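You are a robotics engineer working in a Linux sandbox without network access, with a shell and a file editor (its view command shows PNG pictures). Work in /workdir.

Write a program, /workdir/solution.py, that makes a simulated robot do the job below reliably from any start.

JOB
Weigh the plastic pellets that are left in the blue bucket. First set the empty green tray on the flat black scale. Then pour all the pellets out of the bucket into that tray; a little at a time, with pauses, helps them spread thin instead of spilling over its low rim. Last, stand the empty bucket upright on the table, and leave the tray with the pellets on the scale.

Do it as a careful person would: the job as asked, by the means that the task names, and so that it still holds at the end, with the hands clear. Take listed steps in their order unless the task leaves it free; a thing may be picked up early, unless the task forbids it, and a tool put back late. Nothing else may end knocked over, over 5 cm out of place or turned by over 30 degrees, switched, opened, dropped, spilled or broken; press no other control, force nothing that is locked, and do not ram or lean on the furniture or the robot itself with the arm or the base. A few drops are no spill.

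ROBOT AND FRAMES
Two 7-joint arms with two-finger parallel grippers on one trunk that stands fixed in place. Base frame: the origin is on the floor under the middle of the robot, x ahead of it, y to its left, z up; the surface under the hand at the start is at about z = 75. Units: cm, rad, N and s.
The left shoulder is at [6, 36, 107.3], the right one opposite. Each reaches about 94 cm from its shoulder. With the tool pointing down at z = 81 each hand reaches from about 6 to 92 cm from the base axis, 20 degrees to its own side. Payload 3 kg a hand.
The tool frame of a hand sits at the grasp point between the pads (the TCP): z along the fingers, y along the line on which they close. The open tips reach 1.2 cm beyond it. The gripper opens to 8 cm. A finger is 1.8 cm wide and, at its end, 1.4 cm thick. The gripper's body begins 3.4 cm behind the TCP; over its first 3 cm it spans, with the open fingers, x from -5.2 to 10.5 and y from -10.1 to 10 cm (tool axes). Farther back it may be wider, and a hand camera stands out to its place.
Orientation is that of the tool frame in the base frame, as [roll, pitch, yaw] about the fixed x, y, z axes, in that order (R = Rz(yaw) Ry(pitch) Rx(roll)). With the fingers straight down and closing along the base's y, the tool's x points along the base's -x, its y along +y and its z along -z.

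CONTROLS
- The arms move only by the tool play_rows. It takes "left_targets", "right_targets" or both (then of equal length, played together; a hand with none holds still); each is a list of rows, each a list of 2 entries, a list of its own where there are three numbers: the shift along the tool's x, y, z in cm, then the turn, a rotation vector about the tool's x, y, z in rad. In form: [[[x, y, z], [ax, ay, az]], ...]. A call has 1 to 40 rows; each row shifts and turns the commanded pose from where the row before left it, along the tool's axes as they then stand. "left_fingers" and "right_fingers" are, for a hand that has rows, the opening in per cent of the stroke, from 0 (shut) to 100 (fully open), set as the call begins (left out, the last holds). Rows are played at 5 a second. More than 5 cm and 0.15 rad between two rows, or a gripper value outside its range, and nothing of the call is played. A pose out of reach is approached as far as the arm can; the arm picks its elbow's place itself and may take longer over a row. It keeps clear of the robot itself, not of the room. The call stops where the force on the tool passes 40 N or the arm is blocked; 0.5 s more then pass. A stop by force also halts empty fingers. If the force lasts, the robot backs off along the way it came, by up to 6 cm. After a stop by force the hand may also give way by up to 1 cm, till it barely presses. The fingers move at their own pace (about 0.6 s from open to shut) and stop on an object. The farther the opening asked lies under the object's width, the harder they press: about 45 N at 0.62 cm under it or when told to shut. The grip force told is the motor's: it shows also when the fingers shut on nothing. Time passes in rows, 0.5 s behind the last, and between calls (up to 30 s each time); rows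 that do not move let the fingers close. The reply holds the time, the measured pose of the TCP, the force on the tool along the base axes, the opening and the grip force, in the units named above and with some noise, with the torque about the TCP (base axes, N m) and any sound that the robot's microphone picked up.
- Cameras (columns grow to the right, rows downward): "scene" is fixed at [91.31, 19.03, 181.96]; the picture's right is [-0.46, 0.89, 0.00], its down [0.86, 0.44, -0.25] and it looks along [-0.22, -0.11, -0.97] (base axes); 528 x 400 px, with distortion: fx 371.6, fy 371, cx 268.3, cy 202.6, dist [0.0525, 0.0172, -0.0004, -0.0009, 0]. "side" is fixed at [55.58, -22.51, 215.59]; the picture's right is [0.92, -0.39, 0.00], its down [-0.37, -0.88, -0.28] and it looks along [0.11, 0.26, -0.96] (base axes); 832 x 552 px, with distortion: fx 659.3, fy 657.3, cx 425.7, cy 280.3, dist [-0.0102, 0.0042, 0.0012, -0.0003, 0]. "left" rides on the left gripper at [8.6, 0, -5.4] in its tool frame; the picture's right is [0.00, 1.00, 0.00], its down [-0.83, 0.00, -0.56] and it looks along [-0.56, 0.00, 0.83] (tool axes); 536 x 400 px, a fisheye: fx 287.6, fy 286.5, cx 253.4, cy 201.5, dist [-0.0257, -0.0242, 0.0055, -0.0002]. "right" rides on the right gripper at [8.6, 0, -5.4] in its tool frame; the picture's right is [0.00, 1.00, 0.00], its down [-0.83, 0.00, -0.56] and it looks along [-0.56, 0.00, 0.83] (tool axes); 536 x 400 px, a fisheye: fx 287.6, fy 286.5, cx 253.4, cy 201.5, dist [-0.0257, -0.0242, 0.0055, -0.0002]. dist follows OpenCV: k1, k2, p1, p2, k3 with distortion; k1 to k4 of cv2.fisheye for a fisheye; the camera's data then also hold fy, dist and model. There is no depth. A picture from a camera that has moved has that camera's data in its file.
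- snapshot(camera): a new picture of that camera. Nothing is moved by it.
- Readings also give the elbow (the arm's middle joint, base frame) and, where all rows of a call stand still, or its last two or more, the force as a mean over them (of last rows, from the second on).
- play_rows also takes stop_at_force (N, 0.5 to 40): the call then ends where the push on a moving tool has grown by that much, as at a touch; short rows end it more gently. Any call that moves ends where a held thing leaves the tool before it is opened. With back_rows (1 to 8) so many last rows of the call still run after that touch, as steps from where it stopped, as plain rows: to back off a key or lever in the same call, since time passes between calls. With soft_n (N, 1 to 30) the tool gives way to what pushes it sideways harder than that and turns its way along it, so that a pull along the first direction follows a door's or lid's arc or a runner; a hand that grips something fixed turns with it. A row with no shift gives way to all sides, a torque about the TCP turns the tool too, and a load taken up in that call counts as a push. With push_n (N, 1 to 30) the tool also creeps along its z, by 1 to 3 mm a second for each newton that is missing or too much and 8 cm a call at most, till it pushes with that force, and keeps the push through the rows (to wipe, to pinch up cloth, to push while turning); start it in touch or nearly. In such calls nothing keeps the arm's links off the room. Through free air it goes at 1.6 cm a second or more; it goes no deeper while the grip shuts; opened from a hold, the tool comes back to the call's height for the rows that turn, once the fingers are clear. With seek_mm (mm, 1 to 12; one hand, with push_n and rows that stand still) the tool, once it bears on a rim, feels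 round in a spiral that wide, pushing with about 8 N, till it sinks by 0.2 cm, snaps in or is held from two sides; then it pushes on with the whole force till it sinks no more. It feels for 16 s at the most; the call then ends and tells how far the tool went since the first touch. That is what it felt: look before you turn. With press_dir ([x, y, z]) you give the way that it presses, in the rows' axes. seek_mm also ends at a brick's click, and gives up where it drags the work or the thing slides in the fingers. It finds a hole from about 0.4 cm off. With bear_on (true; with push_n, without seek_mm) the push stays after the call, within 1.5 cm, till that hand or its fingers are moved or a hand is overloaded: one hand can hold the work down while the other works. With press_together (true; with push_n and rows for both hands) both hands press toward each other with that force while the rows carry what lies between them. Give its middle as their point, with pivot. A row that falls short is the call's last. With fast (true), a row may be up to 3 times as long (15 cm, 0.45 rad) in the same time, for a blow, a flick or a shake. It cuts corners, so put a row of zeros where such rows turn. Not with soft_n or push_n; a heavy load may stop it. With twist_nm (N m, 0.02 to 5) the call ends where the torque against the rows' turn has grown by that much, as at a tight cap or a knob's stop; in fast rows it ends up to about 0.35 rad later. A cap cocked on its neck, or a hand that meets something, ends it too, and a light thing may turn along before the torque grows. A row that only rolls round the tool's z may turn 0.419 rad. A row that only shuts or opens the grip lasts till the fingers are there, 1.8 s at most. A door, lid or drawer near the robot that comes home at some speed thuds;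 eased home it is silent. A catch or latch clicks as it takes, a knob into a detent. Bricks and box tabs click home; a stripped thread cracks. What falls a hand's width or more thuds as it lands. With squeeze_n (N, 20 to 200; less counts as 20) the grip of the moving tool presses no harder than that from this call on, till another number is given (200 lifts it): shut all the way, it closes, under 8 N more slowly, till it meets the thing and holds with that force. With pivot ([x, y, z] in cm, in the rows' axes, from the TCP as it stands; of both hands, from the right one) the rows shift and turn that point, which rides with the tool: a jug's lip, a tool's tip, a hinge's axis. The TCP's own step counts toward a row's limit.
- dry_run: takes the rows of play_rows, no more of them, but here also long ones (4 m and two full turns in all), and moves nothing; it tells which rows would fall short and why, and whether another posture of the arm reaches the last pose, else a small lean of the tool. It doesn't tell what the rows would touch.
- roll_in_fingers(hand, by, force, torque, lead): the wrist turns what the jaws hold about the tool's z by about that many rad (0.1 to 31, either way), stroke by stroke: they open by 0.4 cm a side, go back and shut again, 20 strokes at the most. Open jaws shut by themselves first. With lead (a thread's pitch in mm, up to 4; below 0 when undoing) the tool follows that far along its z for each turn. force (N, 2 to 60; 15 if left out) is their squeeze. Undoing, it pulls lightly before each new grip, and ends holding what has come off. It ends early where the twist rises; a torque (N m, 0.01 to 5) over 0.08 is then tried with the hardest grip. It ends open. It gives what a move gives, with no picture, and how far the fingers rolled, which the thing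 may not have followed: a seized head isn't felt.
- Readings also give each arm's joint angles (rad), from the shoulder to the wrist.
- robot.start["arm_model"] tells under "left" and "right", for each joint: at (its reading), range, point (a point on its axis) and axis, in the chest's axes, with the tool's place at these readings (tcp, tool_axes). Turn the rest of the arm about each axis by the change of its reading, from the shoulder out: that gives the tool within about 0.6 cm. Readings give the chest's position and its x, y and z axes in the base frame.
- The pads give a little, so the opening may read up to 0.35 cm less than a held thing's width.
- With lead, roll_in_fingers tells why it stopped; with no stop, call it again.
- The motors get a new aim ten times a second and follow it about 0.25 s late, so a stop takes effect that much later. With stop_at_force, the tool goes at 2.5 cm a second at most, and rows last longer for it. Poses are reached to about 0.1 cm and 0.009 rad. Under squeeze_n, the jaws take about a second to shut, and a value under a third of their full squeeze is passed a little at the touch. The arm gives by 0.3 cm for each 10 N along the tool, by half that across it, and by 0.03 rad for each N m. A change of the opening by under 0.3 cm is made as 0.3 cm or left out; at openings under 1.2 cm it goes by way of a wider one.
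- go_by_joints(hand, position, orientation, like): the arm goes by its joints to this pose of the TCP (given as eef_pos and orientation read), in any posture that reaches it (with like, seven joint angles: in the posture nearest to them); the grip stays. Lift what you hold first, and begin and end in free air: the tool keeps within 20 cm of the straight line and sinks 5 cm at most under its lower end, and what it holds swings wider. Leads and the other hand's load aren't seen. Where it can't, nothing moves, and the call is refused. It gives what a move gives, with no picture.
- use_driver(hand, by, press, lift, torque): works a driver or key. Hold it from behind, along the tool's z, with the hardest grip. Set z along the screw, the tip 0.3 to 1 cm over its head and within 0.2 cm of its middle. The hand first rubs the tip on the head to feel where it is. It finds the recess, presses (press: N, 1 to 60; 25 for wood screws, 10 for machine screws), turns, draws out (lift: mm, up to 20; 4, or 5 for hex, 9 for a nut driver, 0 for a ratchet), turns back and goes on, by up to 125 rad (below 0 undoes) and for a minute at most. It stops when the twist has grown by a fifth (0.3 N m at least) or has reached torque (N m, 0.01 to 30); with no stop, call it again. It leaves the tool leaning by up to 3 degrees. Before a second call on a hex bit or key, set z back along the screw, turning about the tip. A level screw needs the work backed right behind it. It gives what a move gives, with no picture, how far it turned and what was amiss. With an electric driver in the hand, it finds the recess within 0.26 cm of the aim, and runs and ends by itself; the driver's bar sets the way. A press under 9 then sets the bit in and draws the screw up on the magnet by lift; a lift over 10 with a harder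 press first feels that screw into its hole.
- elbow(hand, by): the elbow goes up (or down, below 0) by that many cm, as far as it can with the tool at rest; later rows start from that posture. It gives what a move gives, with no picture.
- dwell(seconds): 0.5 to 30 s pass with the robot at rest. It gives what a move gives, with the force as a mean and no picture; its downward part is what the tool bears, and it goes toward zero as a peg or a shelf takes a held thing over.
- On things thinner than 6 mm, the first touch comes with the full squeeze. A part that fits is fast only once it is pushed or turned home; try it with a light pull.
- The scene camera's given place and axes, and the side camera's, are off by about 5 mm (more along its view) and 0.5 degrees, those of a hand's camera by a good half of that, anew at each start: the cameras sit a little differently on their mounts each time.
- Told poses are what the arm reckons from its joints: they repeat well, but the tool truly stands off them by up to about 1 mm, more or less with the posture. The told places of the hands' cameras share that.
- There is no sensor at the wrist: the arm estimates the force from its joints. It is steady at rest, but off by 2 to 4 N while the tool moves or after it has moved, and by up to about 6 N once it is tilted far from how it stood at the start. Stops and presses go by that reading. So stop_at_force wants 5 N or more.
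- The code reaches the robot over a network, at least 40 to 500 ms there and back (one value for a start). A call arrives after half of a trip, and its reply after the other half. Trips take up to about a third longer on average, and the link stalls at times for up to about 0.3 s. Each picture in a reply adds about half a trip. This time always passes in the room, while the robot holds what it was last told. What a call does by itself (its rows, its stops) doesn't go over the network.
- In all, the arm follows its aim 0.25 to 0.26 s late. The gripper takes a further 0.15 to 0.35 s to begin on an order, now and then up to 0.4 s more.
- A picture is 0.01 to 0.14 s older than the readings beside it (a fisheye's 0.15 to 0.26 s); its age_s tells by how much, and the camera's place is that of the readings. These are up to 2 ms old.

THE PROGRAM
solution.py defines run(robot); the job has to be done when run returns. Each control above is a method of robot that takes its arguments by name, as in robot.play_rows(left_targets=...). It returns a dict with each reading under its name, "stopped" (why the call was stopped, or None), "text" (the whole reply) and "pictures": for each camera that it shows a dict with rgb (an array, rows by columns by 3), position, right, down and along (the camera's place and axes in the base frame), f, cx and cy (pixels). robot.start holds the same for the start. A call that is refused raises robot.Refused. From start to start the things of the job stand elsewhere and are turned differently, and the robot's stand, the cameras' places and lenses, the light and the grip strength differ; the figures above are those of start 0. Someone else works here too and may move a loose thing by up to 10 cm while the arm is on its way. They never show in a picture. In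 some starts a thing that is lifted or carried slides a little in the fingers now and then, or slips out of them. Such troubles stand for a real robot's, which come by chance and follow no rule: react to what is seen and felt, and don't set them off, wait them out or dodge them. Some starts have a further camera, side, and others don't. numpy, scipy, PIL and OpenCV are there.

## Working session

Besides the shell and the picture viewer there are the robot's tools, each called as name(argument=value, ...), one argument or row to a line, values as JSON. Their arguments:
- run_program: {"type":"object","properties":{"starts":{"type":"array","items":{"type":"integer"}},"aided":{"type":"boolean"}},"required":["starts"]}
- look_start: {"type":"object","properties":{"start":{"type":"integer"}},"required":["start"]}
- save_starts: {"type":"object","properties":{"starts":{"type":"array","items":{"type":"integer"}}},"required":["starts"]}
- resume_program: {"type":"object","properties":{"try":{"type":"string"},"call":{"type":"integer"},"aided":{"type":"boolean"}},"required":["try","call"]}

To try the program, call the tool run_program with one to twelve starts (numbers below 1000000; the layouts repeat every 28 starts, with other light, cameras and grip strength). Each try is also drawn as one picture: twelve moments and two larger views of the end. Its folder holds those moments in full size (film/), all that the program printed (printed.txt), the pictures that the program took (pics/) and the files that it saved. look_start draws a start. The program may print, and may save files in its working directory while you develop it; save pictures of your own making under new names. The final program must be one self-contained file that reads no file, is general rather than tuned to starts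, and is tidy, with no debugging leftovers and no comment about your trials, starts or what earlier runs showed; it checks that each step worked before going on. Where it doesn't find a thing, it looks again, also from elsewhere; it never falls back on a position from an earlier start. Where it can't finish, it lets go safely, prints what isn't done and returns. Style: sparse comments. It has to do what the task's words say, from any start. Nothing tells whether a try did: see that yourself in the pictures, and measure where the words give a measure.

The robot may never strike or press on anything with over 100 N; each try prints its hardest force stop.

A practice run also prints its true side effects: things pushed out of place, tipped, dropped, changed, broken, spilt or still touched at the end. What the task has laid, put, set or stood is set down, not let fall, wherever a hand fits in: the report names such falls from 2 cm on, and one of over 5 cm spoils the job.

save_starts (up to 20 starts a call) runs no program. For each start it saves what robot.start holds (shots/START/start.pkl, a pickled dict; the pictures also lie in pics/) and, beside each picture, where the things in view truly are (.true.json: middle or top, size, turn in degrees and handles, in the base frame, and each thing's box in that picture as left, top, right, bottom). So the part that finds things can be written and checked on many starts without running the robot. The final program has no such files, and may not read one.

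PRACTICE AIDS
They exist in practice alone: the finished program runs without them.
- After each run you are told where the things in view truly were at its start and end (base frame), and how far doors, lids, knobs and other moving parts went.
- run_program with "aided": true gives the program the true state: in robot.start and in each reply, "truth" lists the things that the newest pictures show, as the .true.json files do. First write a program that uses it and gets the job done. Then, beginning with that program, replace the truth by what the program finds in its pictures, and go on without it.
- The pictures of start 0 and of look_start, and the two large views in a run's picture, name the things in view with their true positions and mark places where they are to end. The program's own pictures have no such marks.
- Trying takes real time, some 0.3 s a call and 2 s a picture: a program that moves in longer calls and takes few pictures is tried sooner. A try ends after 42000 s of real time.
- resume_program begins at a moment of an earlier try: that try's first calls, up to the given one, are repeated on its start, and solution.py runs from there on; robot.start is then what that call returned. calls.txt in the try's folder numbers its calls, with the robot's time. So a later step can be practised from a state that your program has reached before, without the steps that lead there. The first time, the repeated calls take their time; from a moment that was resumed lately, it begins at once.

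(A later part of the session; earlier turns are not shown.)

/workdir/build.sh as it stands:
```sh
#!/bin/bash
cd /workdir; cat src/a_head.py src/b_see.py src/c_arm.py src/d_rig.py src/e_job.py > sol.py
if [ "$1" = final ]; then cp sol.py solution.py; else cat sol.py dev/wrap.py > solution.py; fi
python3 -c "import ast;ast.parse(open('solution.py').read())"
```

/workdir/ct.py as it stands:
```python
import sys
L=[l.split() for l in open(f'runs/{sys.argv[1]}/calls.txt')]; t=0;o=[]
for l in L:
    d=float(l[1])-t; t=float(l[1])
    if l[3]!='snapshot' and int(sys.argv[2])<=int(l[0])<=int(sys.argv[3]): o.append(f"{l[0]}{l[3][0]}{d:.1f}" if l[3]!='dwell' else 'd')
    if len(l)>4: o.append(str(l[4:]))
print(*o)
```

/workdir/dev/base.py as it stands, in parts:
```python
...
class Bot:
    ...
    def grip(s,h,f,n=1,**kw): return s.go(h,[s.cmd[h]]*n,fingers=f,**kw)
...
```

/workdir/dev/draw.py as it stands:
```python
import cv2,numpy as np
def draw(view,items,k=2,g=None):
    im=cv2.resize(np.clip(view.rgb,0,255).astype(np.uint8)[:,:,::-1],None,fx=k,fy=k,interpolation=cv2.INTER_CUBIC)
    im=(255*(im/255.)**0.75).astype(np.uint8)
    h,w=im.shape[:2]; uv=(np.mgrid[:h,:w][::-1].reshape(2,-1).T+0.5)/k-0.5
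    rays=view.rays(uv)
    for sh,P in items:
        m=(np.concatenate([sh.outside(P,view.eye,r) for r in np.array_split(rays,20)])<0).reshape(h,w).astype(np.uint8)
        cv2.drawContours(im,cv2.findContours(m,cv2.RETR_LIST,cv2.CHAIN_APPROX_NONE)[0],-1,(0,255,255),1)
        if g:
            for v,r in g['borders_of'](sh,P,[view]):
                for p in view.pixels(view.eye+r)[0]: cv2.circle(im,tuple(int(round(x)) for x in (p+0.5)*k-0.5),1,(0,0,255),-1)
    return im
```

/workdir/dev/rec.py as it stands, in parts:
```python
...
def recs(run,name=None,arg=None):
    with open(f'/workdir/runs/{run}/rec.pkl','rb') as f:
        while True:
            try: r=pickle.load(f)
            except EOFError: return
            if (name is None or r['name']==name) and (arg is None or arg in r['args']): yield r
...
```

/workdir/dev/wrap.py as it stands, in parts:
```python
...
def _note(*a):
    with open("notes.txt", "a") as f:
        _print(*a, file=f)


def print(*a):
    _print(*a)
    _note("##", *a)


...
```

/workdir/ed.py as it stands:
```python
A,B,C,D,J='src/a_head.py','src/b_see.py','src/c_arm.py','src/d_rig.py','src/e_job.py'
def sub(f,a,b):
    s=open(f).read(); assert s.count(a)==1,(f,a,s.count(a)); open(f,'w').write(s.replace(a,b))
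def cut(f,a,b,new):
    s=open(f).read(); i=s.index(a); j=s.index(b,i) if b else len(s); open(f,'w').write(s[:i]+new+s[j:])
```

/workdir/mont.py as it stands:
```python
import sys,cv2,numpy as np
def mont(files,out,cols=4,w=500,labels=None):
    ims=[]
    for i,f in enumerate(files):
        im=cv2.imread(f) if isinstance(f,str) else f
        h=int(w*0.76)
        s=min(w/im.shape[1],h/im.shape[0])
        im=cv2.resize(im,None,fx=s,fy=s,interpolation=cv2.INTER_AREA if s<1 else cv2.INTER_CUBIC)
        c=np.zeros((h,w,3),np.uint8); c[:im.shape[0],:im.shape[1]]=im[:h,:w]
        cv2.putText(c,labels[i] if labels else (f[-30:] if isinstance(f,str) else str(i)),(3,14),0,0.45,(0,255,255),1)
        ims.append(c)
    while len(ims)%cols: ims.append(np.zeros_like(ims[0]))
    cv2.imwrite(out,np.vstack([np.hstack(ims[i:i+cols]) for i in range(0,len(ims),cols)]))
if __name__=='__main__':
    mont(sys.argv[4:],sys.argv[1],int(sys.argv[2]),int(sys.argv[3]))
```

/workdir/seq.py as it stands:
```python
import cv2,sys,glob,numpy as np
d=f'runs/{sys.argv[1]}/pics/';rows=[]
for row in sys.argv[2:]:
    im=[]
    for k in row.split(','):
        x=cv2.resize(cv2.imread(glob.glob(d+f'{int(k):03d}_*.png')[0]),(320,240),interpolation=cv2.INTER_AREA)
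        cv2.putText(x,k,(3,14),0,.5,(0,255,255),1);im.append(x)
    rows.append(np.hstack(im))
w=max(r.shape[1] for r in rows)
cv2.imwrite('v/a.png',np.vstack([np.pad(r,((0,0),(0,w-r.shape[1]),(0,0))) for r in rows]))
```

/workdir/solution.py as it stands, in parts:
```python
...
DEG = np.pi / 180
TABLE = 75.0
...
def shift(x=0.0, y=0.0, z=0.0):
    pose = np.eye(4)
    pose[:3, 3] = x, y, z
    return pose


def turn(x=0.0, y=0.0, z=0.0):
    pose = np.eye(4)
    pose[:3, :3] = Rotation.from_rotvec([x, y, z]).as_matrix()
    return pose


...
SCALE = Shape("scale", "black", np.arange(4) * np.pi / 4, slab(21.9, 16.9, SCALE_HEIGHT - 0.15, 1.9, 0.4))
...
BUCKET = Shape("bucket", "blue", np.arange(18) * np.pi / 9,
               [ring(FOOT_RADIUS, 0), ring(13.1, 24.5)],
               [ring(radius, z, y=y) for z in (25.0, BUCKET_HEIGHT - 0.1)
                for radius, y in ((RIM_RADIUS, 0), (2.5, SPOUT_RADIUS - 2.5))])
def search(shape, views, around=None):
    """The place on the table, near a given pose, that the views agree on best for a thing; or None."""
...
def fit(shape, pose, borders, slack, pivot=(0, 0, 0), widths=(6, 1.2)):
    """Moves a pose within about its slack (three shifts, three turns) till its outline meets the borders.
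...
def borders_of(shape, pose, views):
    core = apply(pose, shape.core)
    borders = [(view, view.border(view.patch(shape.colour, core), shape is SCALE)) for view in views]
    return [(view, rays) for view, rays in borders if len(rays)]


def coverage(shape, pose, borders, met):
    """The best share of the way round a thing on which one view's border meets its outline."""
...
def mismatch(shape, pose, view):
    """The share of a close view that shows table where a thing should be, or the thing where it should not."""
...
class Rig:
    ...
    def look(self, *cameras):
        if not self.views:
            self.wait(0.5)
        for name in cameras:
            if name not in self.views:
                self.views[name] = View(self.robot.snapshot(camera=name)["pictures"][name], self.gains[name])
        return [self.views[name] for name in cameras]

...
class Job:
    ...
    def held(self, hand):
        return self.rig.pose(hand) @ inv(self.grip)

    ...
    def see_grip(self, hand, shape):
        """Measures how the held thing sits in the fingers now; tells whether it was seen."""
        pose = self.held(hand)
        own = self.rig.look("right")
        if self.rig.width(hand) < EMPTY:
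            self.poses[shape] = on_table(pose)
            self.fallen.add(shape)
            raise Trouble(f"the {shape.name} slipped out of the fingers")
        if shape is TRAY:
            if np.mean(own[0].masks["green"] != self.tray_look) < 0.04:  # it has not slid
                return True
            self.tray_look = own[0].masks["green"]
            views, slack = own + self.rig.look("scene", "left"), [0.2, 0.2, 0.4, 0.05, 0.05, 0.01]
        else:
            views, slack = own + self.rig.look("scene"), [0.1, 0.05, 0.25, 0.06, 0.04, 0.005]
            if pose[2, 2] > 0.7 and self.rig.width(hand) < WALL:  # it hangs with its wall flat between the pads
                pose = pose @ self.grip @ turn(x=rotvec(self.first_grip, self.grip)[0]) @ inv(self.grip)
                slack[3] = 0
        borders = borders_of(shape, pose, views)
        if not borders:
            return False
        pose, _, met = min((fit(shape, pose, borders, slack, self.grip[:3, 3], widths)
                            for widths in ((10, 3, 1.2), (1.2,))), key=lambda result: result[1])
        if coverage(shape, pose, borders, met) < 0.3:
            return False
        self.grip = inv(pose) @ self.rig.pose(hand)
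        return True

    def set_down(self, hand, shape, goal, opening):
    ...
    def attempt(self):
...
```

View /workdir/v/b.png

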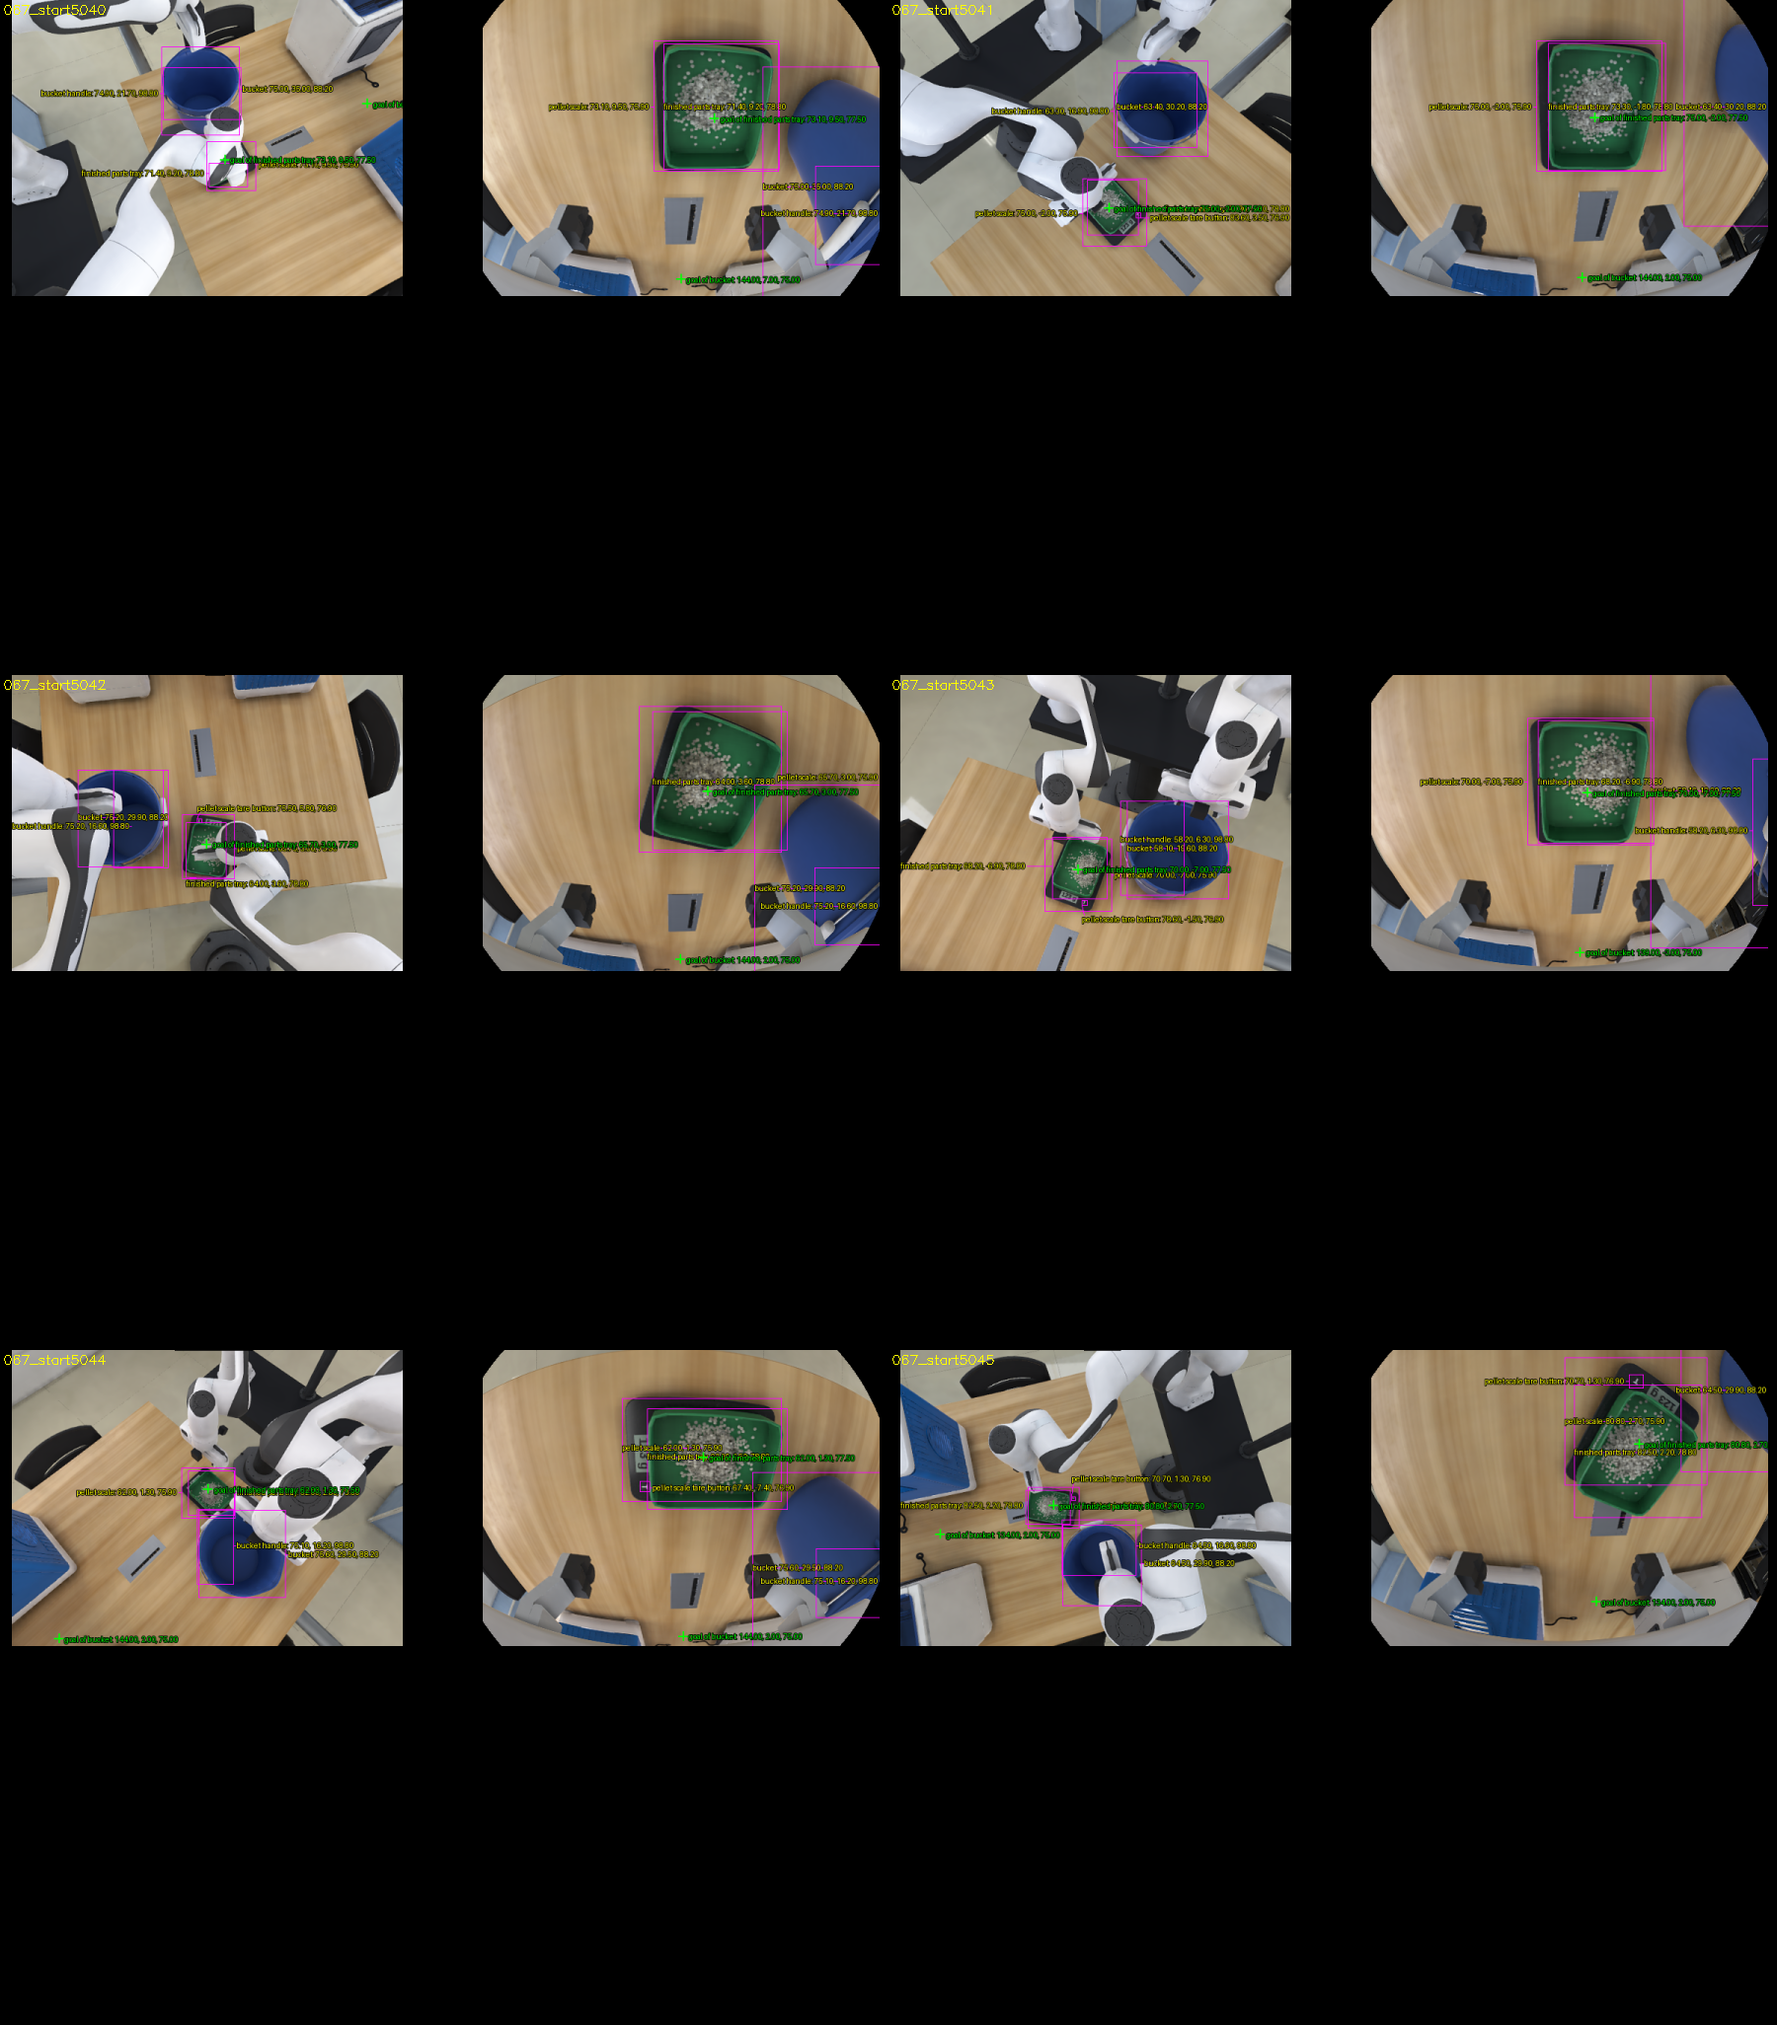

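View /workdir/v/a.png

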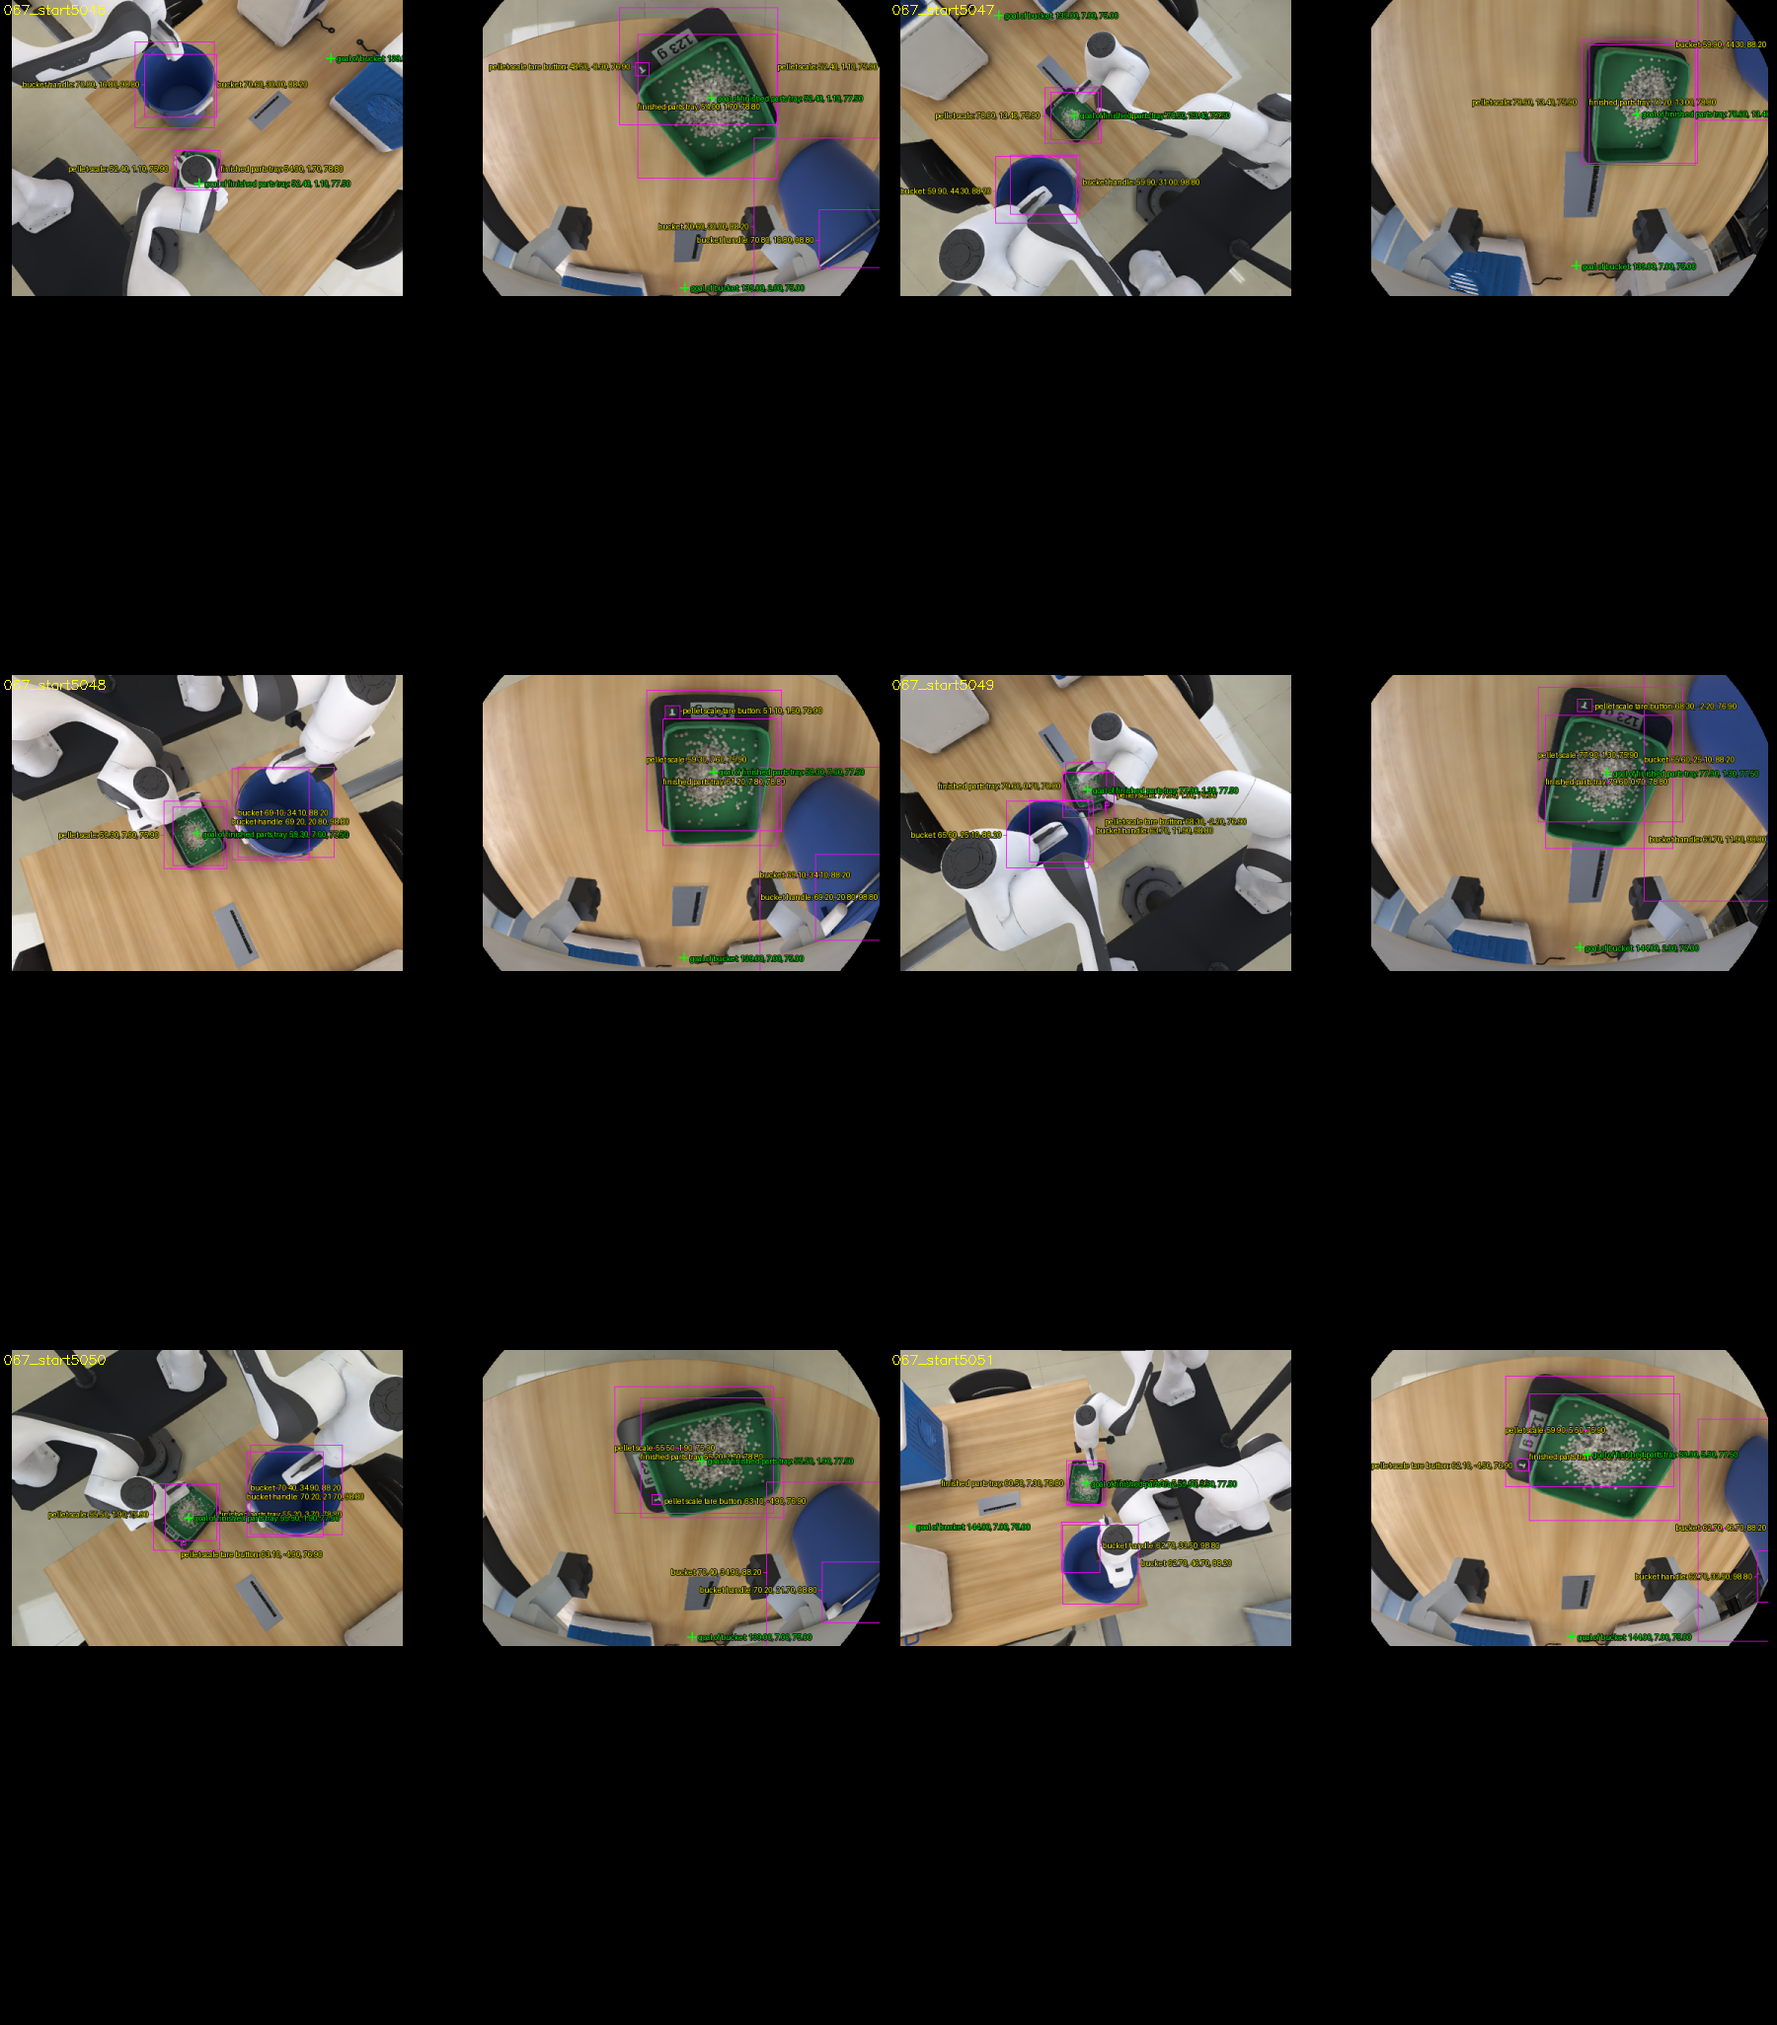

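```bash
cd /workdir && python3 ct.py 067_start5047 36 150; echo; python3 ct.py 067_start5042 0 100; ./build.sh
```

```text
36p4.3 d 39p1.6 d 42p6.7 43p2.9 d 46p4.6 d 51p2.4 52p1.5 d 54p2.1 55p1.2 d 57p4.4 d 61p6.2 d 65p3.8 d 69p3.7 70p0.8 71p1.7 d 73p1.9 74p5.3 d 77p6.1 78p2.3 d 81p4.5 d 86p2.4 87p1.6 d 89p2.0 90p1.3 d 92p4.4 d 96p3.6 d 100p3.7 101p1.6 d 103p1.8 d 109p2.4 110p3.1 d 113p1.6 d 116p4.7 117p2.3 d 120p4.6 d 125p2.3 126p1.5 d 128p2.0 129p1.1 d 131p4.6 d 135p3.4 d 139p2.9 d 143p2.5 d 147p3.1 d

1p3.9 2p2.7 d 5p2.7 d 8p2.3 d 11p4.5 d 16p1.7 17p1.6 d d 21p1.8 d 26p2.3 d 29p1.5 d 31p1.9 d 37p2.1 38p2.8 d 41p2.3 d 44p2.1 d 47p4.4 d 52p1.9 53p1.5 d d 57p1.8 d 60p1.4 d 62p1.9 d 68p1.7 69p3.0 d 72p2.3 d 75p2.1 d 78p4.5 d 83p1.7 84p1.5 d d 88p1.9 d 93p3.8 d 98p2.3 99p1.1 d
```

run_program(
  starts=[5047],
  aided=true,
)

```text
start 5047: the program ran to its end; ended at 802 s after 594 calls; force stops 0; side effects: none; picture: runs/068_start5047/film.png
truly, at the start (base frame, cm): finished parts tray middle [68.0, -23.0, 77.0], turned 0.0 degrees; pellet scale middle [78.6, 13.4, 75.9], turned 92.0 degrees; bucket middle [53.9, 44.4, 88.2], turned 160.0 degrees; aisle row first table top top [139.0, 7.0, 75.0], turned 0.0 degrees; bucket handle middle [58.4, 56.9, 98.8], turned to 93.0 degrees (shut 93.0, open -93.0)
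truly, at the end (base frame, cm): finished parts tray middle [77.1, 13.1, 78.8], turned 2.0 degrees; pellet scale middle [78.6, 13.4, 75.9], turned 92.0 degrees; bucket middle [57.1, 34.8, 88.2], turned 1.0 degrees; aisle row first table top top [139.0, 7.0, 75.0], turned 0.0 degrees; bucket handle middle [57.3, 21.6, 98.8], turned to 93.0 degrees (shut 93.0, open -93.0); pellet scale tare button middle [87.0, 19.2, 76.9], slid to -0.0 (shut 0.0, open 0.2)
truly, parts that move: bucket handle turns from 93 (shut) to -93 (open) degrees: 93 at the start, 85.2 to 93 on the way, 93 at the end; pellet scale tare button slides from 0 (shut) to 2 (open) mm: -0 at the start, -0 to -0 on the way, -0 at the end
Starting over: the bucket did not come along
Starting over: the bucket did not come along
Starting over: the bucket did not come along
Starting over: the bucket did not come along
Starting over: the bucket did not come along
Starting over: the bucket did not come along
Starting over: the bucket did not come along
Starting over: the bucket did not come along
Starting over: the bucket did not come along
Done.
```

```bash
cd /workdir && ./build.sh final; grep -E "take: bucket|see_grip: bucket|##|plan_|!!" runs/068_start5047/notes.txt | cut -c1-180 | head -24
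```

```text
[7 12s] plan_tray: [-8.8  0.   2.2] [-0.   -0.99 -0.14] goal yaw 2
[41 57s] plan_pour: None cpu 3
[42 63s] plan_turn: [ -5.6 -11.6  23.5] to [57.6 44.5] 48
[56 83s] take: bucket [53.9 44.6 88.2] yaw 160 tilt 0.0 ERR [-0.1  0.2 -0.1] 0 tilt 0 w 0.39 g 27.8 bail [ 5.6 -0.6 -1.7]
[60 89s] see_grip: bucket [49.1 39.9 94.3] yaw 159 tilt 24.2 ERR [-0.3  0.1 -0.1] -0 tilt 25 cov 0.54 w 0.39 grip [ -5.6 -11.6  23.6] [  2.  -1. 180.] bail [ 5.7 -0.6 -1.7]
[64 96s] see_grip: bucket [55.  50.2 94.3] yaw 46 tilt 25.9 ERR [ 0.2  0.  -0. ] 0 tilt 26 cov 0.46 w 0.39 grip [ -5.6 -11.6  23.4] [  1.   0. 180.] bail [ 5.7 -0.6 -1.6]
[68 102s] see_grip: bucket [57.4 43.8 91.2] yaw 49 tilt 0.3 ERR [-0.   0.4  0.4] -0 tilt 2 cov 0.71 w 0.43 grip [ -5.6 -11.6  23.4] [  0.   0. 180.] bail [ 5.7 -0.7 -1.5]
  !![69] stopped in row 13 (left hand): the force on the tool changed by as much as was asked; the commanded pose now l
[76 118s] plan_pour: (array([60.8, 43.8]), False, 0, 0)
[91 144s] take: bucket [57.2 43.7 88.2] yaw 50 tilt 0.0 ERR [ 0.1 -0.  -0.1] 1 tilt 0 w 0.39 g 28.3 bail [-5.7  0.6 -1.6]
[95 149s] see_grip: bucket [54.5 49.7 94.3] yaw 48 tilt 24.7 ERR [ 0.1 -0.  -0.1] -0 tilt 25 cov 0.29 w 0.39 grip [ -5.6 -11.6  23.5] [0. 0. 0.] bail [-5.8  0.6 -1.6]
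[99 154s] see_grip: bucket [57.5 44.2 91. ] yaw 49 tilt 2.9 ERR [0.3 0.7 0.1] -1 tilt 2 cov 0.71 w 0.43 grip [ -5.6 -11.6  23.9] [1. 3. 0.] bail [-5.7  0.6 -1.5]
  !![100] stopped in row 13 (left hand): the force on the tool changed by as much as was asked; the commanded pose now l
## Starting over: the bucket did not come along
[115 175s] plan_pour: (array([60.4, 43.6]), False, 0, 0)
[130 199s] take: bucket [56.7 43.6 88.2] yaw 51 tilt 0.0 ERR [ 0.1  0.1 -0.1] 0 tilt 0 w 0.39 g 28.1 bail [-5.7  0.6 -1.6]
[134 205s] see_grip: bucket [53.9 49.6 94.3] yaw 49 tilt 24.4 ERR [ 0.2  0.1 -0.1] -0 tilt 25 cov 0.25 w 0.39 grip [ -5.6 -11.6  23.5] [0. 0. 0.] bail [-5.7  0.6 -1.5]
[138 210s] see_grip: bucket [57.  44.3 91.1] yaw 51 tilt 3.6 ERR [0.4 0.8 0.3] -0 tilt 2 cov 0.71 w 0.43 grip [ -5.6 -11.6  24. ] [1. 3. 0.] bail [-5.7  0.6 -1.4]
  !![139] stopped in row 13 (left hand): the force on the tool changed by as much as was asked; the commanded pose now l
## Starting over: the bucket did not come along
[154 230s] plan_pour: (array([59.2, 43.4]), False, 0, 0)
[169 253s] take: bucket [55.6 43.4 88.2] yaw 57 tilt 0.0 ERR [-0.  -0.  -0.1] 0 tilt 0 w 0.39 g 27.7 bail [-5.8  0.6 -1.6]
[173 259s] see_grip: bucket [52.1 48.9 94.2] yaw 55 tilt 25.0 ERR [ 0.  -0.1 -0.1] 0 tilt 25 cov 0.29 w 0.39 grip [ -5.6 -11.6  23.5] [0. 0. 0.] bail [-5.9  0.6 -1.6]
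[177 264s] see_grip: bucket [56.1 44.  91.1] yaw 57 tilt 3.9 ERR [0.2 0.9 0.3] 0 tilt 2 cov 0.71 w 0.43 grip [ -5.6 -11.7  24. ] [1. 4. 0.] bail [-5.8  0.6 -1.5]
```

```bash
cd /workdir && cmp solution.py final_v5.py && echo same; ls runs/068_start5047/pics/*.png | xargs -n1 basename | sed -n 28,44p | tr '\n' ' '; python3 - <<'EOF'
import glob,cv2,numpy as np
from mont import mont
fs=sorted(glob.glob('runs/068_start5047/pics/*.png'))
import re
num=lambda f:int(re.search(r'/(\d+)_',f.split('pics')[1])[1])
print([f.split('/')[-1] for f in fs if 100<num(f)<125])
EOF
grep -h "see_grip: bucket" runs/063_*/notes.txt | sed -E 's/.*tilt ([0-9]+) cov ([0-9.]+).*/\1 \2/' | awk '{b=int($1/20)*20; if(!(b in m)||$2<m[b])m[b]=$2; n[b]++} END{for(b in m)print b,n[b],m[b]}' | sort -n
```

```text
same
080_right.png 082_scene.png 092_left.png 097_left.png 101_left.png 102_right.png 103_scene.png 114_right.png 115_scene.png 118_right.png 119_scene.png 126_left.png 127_right.png 128_scene.png 129_side.png 133_right.png 137_left.png ['101_left.png', '102_right.png', '103_scene.png', '114_right.png', '115_scene.png', '118_right.png', '119_scene.png']
0 13 0.62
20 50 0.33
40 16 0.54
60 15 0.75
80 37 0.67
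100 100 0.67
120 61 0.92
140 3 1.0
```

```bash
cd /workdir && python3 seq.py 068_start5047 102,114,118 103,115,119 && python3 -c "
import cv2; a=cv2.imread('v/a.png'); cv2.imwrite('v/a.png',cv2.resize(a,None,fx=1.4,fy=1.4))"; cat dev/rec.py
```

```text
import sys,pickle,cv2,numpy as np
sys.path.insert(0,'/workdir'); sys.path.insert(0,'/workdir/dev')
from sol import *
from mont import mont
from draw import draw
np.set_printoptions(precision=1,suppress=True,linewidth=200)
SH={s.name:s for s in (TRAY,SCALE,BUCKET)}
def recs(run,name=None,arg=None):
    with open(f'/workdir/runs/{run}/rec.pkl','rb') as f:
        while True:
            try: r=pickle.load(f)
            except EOFError: return
            if (name is None or r['name']==name) and (arg is None or arg in r['args']): yield r
def pic(r,c): return dict(r['views'][c],rgb=cv2.imdecode(r['views'][c]['rgb'],1))
def view(r,c): return View(pic(r,c),r['views'][c].get('gains',1))
def crop(r,c,P,h):
    v=view(r,c); u=v.pixels(P)[0][0]
    return (255*(cv2.getRectSubPix(pic(r,c)['rgb'][:,:,::-1].copy(),(2*h,int(1.52*h)),tuple(map(float,u)))/255.)**0.7).astype(np.uint8)
```

View /workdir/v/a.png

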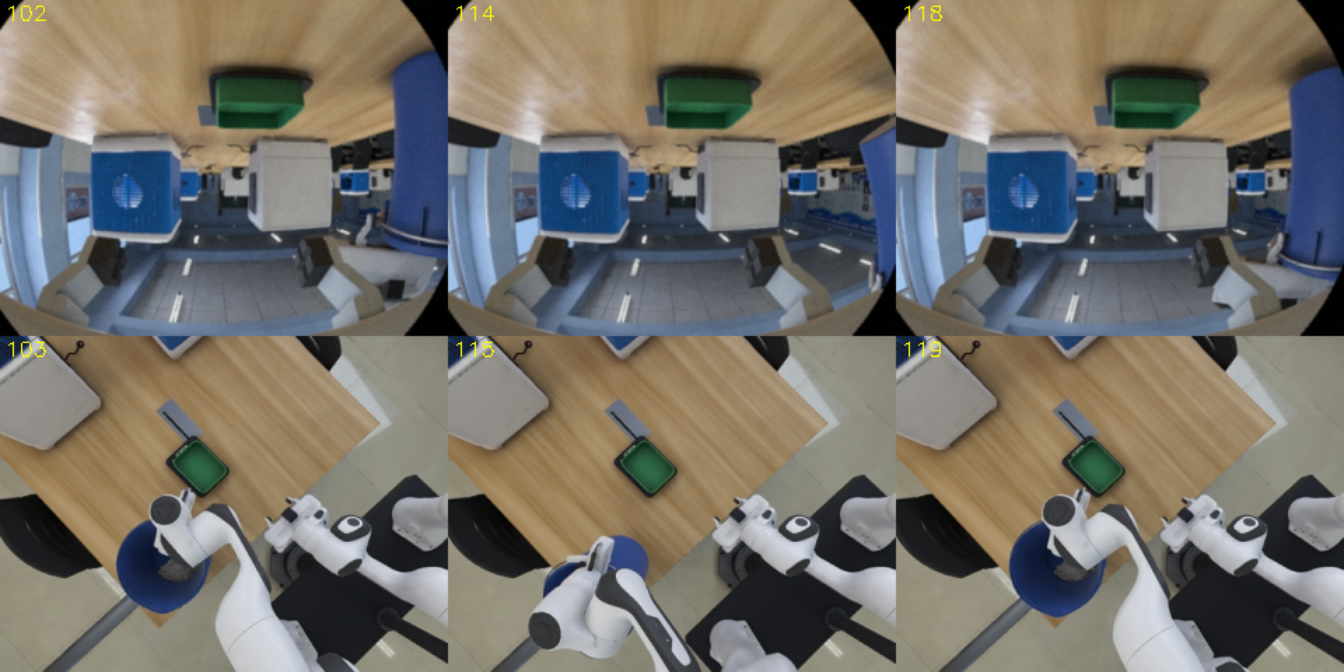

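```bash
cd /workdir && python3 - <<'EOF'
from ed import *
sub(J,'''        borders = borders_of(shape, pose, views)
        if not borders:
            return False
        pose, _, met = min((fit(shape, pose, borders, slack, self.grip[:3, 3], widths)
                            for widths in ((10, 3, 1.2), (1.2,))), key=lambda result: result[1])
        if coverage(shape, pose, borders, met) < 0.3:
            return False
        self.grip = inv(pose) @ self.rig.pose(hand)
        return True
''','''        borders = borders_of(shape, pose, views)
        if borders:
            pose, _, met = min((fit(shape, pose, borders, slack, self.grip[:3, 3], widths)
                                for widths in ((10, 3, 1.2), (1.2,))), key=lambda result: result[1])
            if coverage(shape, pose, borders, met) > 0.4:
                self.grip = inv(pose) @ self.rig.pose(hand)
                return True
        return mismatch(shape, self.held(hand), *self.rig.look(hand)) < 0.015  # hidden from the other cameras
''')
EOF
cat > dev/t_own.py <<'EOF'


def _run(robot):
    job = Job(robot)
    rig = job.rig
    job.poses[SCALE] = shift(78.6, 13.4, TABLE) @ turn(z=2 * DEG)
    old = job.see_grip
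    def see_grip(hand, shape):
        r = old(hand, shape)
        pose = job.held(hand)
        if pose[2, 2] > -0.15 or pose[2, 2] < -0.7:
            v = rig.look(hand)[0]
            about = lambda m: rig.pose(hand) @ m @ inv(job.grip)
            print(r, round(np.arccos(pose[2, 2]) / DEG), [round(float(mismatch(shape, about(m), v)), 3) for m in
                  (np.eye(4), shift(z=-1), shift(z=-2), shift(z=-3), turn(x=0.15), turn(x=-0.15), turn(y=0.15), turn(y=-0.15), turn(y=0.3), turn(y=-0.3))])
        return r
    job.see_grip = see_grip
    job.attempt()
    print(job.done)
EOF
./build.sh; cat dev/t_own.py >> solution.py
```

```text
(no output)
```

resume_program(
  try="068_start5047",
  call=76,
  aided=true,
)

```text
start 5047: the program ran to its end; ended at 320 s after 196 calls; force stops 0; side effects: none; picture: runs/069_start5047/film.png
truly, at the start (base frame, cm): finished parts tray middle [68.0, -23.0, 77.0], turned 0.0 degrees; pellet scale middle [78.6, 13.4, 75.9], turned 92.0 degrees; bucket middle [53.9, 44.4, 88.2], turned 160.0 degrees; aisle row first table top top [139.0, 7.0, 75.0], turned 0.0 degrees; bucket handle middle [58.4, 56.9, 98.8], turned to 93.0 degrees (shut 93.0, open -93.0)
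truly, at the end (base frame, cm): finished parts tray middle [77.1, 13.1, 78.8], turned 2.0 degrees; pellet scale middle [78.6, 13.4, 75.9], turned 92.0 degrees; bucket middle [61.4, 44.3, 88.2], turned 1.0 degrees; aisle row first table top top [139.0, 7.0, 75.0], turned 0.0 degrees; bucket handle middle [61.6, 31.0, 98.8], turned to 93.0 degrees (shut 93.0, open -93.0); pellet scale tare button middle [87.0, 19.2, 76.9], slid to -0.0 (shut 0.0, open 0.2)
truly, parts that move: bucket handle turns from 93 (shut) to -93 (open) degrees: 93 at the start, 85.5 to 93 on the way, 93 at the end; pellet scale tare button slides from 0 (shut) to 2 (open) mm: -0 at the start, -0 to -0 on the way, -0 at the end
True 25 [0.0, 0.0, 0.0, 0.0, 0.002, 0.003, 0.0, 0.0, 0.017, 0.0]
True 25 [0.0, 0.0, 0.0, 0.0, 0.003, 0.0, 0.0, 0.0, 0.019, 0.0]
True 30 [0.0, 0.0, 0.0, 0.0, 0.001, 0.0, 0.0, 0.0, 0.02, 0.0]
True 45 [0.0, 0.0, 0.0, 0.0, 0.003, 0.0, 0.0, 0.0, 0.021, 0.0]
True 65 [0.0, 0.0, 0.0, 0.0, 0.0, 0.0, 0.0, 0.0, 0.022, 0.0]
True 86 [0.0, 0.0, 0.0, 0.0, 0.0, 0.0, 0.0, 0.0, 0.007, 0.0]
True 93 [0.0, 0.0, 0.0, 0.0, 0.0, 0.0, 0.0, 0.0, 0.003, 0.0]
True 97 [0.0, 0.0, 0.0, 0.0, 0.0, 0.0, 0.0, 0.0, 0.003, 0.0]
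True 98 [0.0, 0.0, 0.0, 0.0, 0.0, 0.0, 0.0, 0.0, 0.003, 0.0]
True 136 [0.001, 0.001, 0.001, 0.001, 0.001, 0.0, 0.002, 0.0, 0.002, 0.0]
True 137 [0.001, 0.001, 0.003, 0.004, 0.001, 0.0, 0.002, 0.0, 0.002, 0.001]
True 137 [0.002, 0.002, 0.001, 0.001, 0.002, 0.001, 0.002, 0.001, 0.003, 0.002]
True 137 [0.002, 0.002, 0.002, 0.001, 0.002, 0.001, 0.003, 0.001, 0.004, 0.002]
True 137 [0.002, 0.002, 0.002, 0.002, 0.002, 0.001, 0.004, 0.001, 0.004, 0.003]
True 137 [0.002, 0.002, 0.002, 0.002, 0.002, 0.001, 0.003, 0.001, 0.003, 0.003]
True 137 [0.002, 0.002, 0.002, 0.002, 0.003, 0.002, 0.005, 0.001, 0.005, 0.004]
True 77 [0.0, 0.0, 0.0, 0.0, 0.0, 0.0, 0.0, 0.0, 0.012, 0.0]
True 46 [0.0, 0.0, 0.0, 0.0, 0.006, 0.0, 0.001, 0.0, 0.02, 0.002]
True 25 [0.0, 0.0, 0.0, 0.0, 0.006, 0.0, 0.001, 0.0, 0.02, 0.003]
True 24 [0.0, 0.0, 0.0, 0.0, 0.003, 0.0, 0.0, 0.0, 0.017, 0.01]
True 3 [0.001, 0.001, 0.001, 0.001, 0.006, 0.001, 0.005, 0.001, 0.021, 0.001]
{'tray on the scale': True, 'all pellets in the tray': np.True_, 'empty bucket stood up': True}
```

```bash
cd /workdir && python3 - <<'EOF'
import sys; sys.path.insert(0,'dev')
from rec import *
R=[r for r in recs('069_start5047','see_grip') if 'left' in r['views']]
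print(len(R))
import glob,json,re
fs=sorted(glob.glob('runs/069_start5047/pics/*left.png')); print([f.split('/')[-1][:3] for f in fs])
ims=[cv2.imread(f) for f in fs[4:12]]
mont(ims,'v/a.png',4,400,[f.split('/')[-1][:3] for f in fs[4:12]])
EOF
```

```text
0
['094', '095', '105', '110', '114', '128', '133', '138', '143', '148', '153', '158', '163', '168', '225', '230', '235', '240', '245', '250', '255', '264', '269', '274', '279', '284', '291']
```

View /workdir/v/a.png

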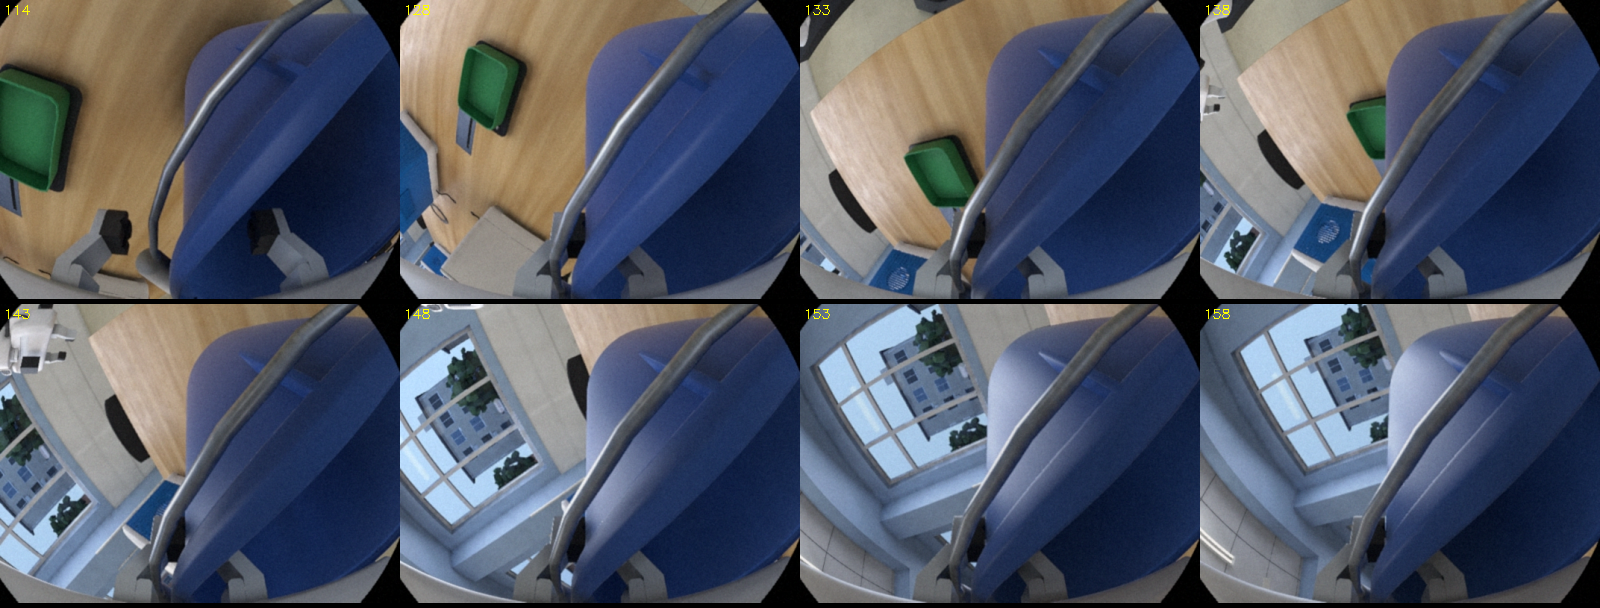

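```bash
cd /workdir && python3 - <<'EOF'
from ed import *
sub(J,'''met) > 0.4:
''','''met) > 0.3:
''')
sub(J,'''        return mismatch(shape, self.held(hand), *self.rig.look(hand)) < 0.015  # hidden from the other cameras
''','''        pose = self.held(hand)  # near its stand the bucket may be hidden from all but the holding hand's camera
        return shape is BUCKET and pose[2, 2] > 0.7 and mismatch(shape, pose, *self.rig.look(hand)) < 0.015
''')
EOF
cat > dev/t_own2.py <<'EOF'


_see = Job.see_grip
def _see2(job, hand, shape):
    r = _see(job, hand, shape)
    if shape is BUCKET and job.held(hand)[2, 2] > 0.7:
        _note("OWN", round(float(_mm(shape, job.held(hand), job.rig.look(hand)[0])), 3))
    return r
_mm = mismatch
Job.see_grip = _see2
EOF
./build.sh; cat dev/t_own2.py >> solution.py; python3 -c "print([6020+k for k in (1,3,7,13,17,21,22,26)], 6020%28)"
```

```text
[6021, 6023, 6027, 6033, 6037, 6041, 6042, 6046] 0
```

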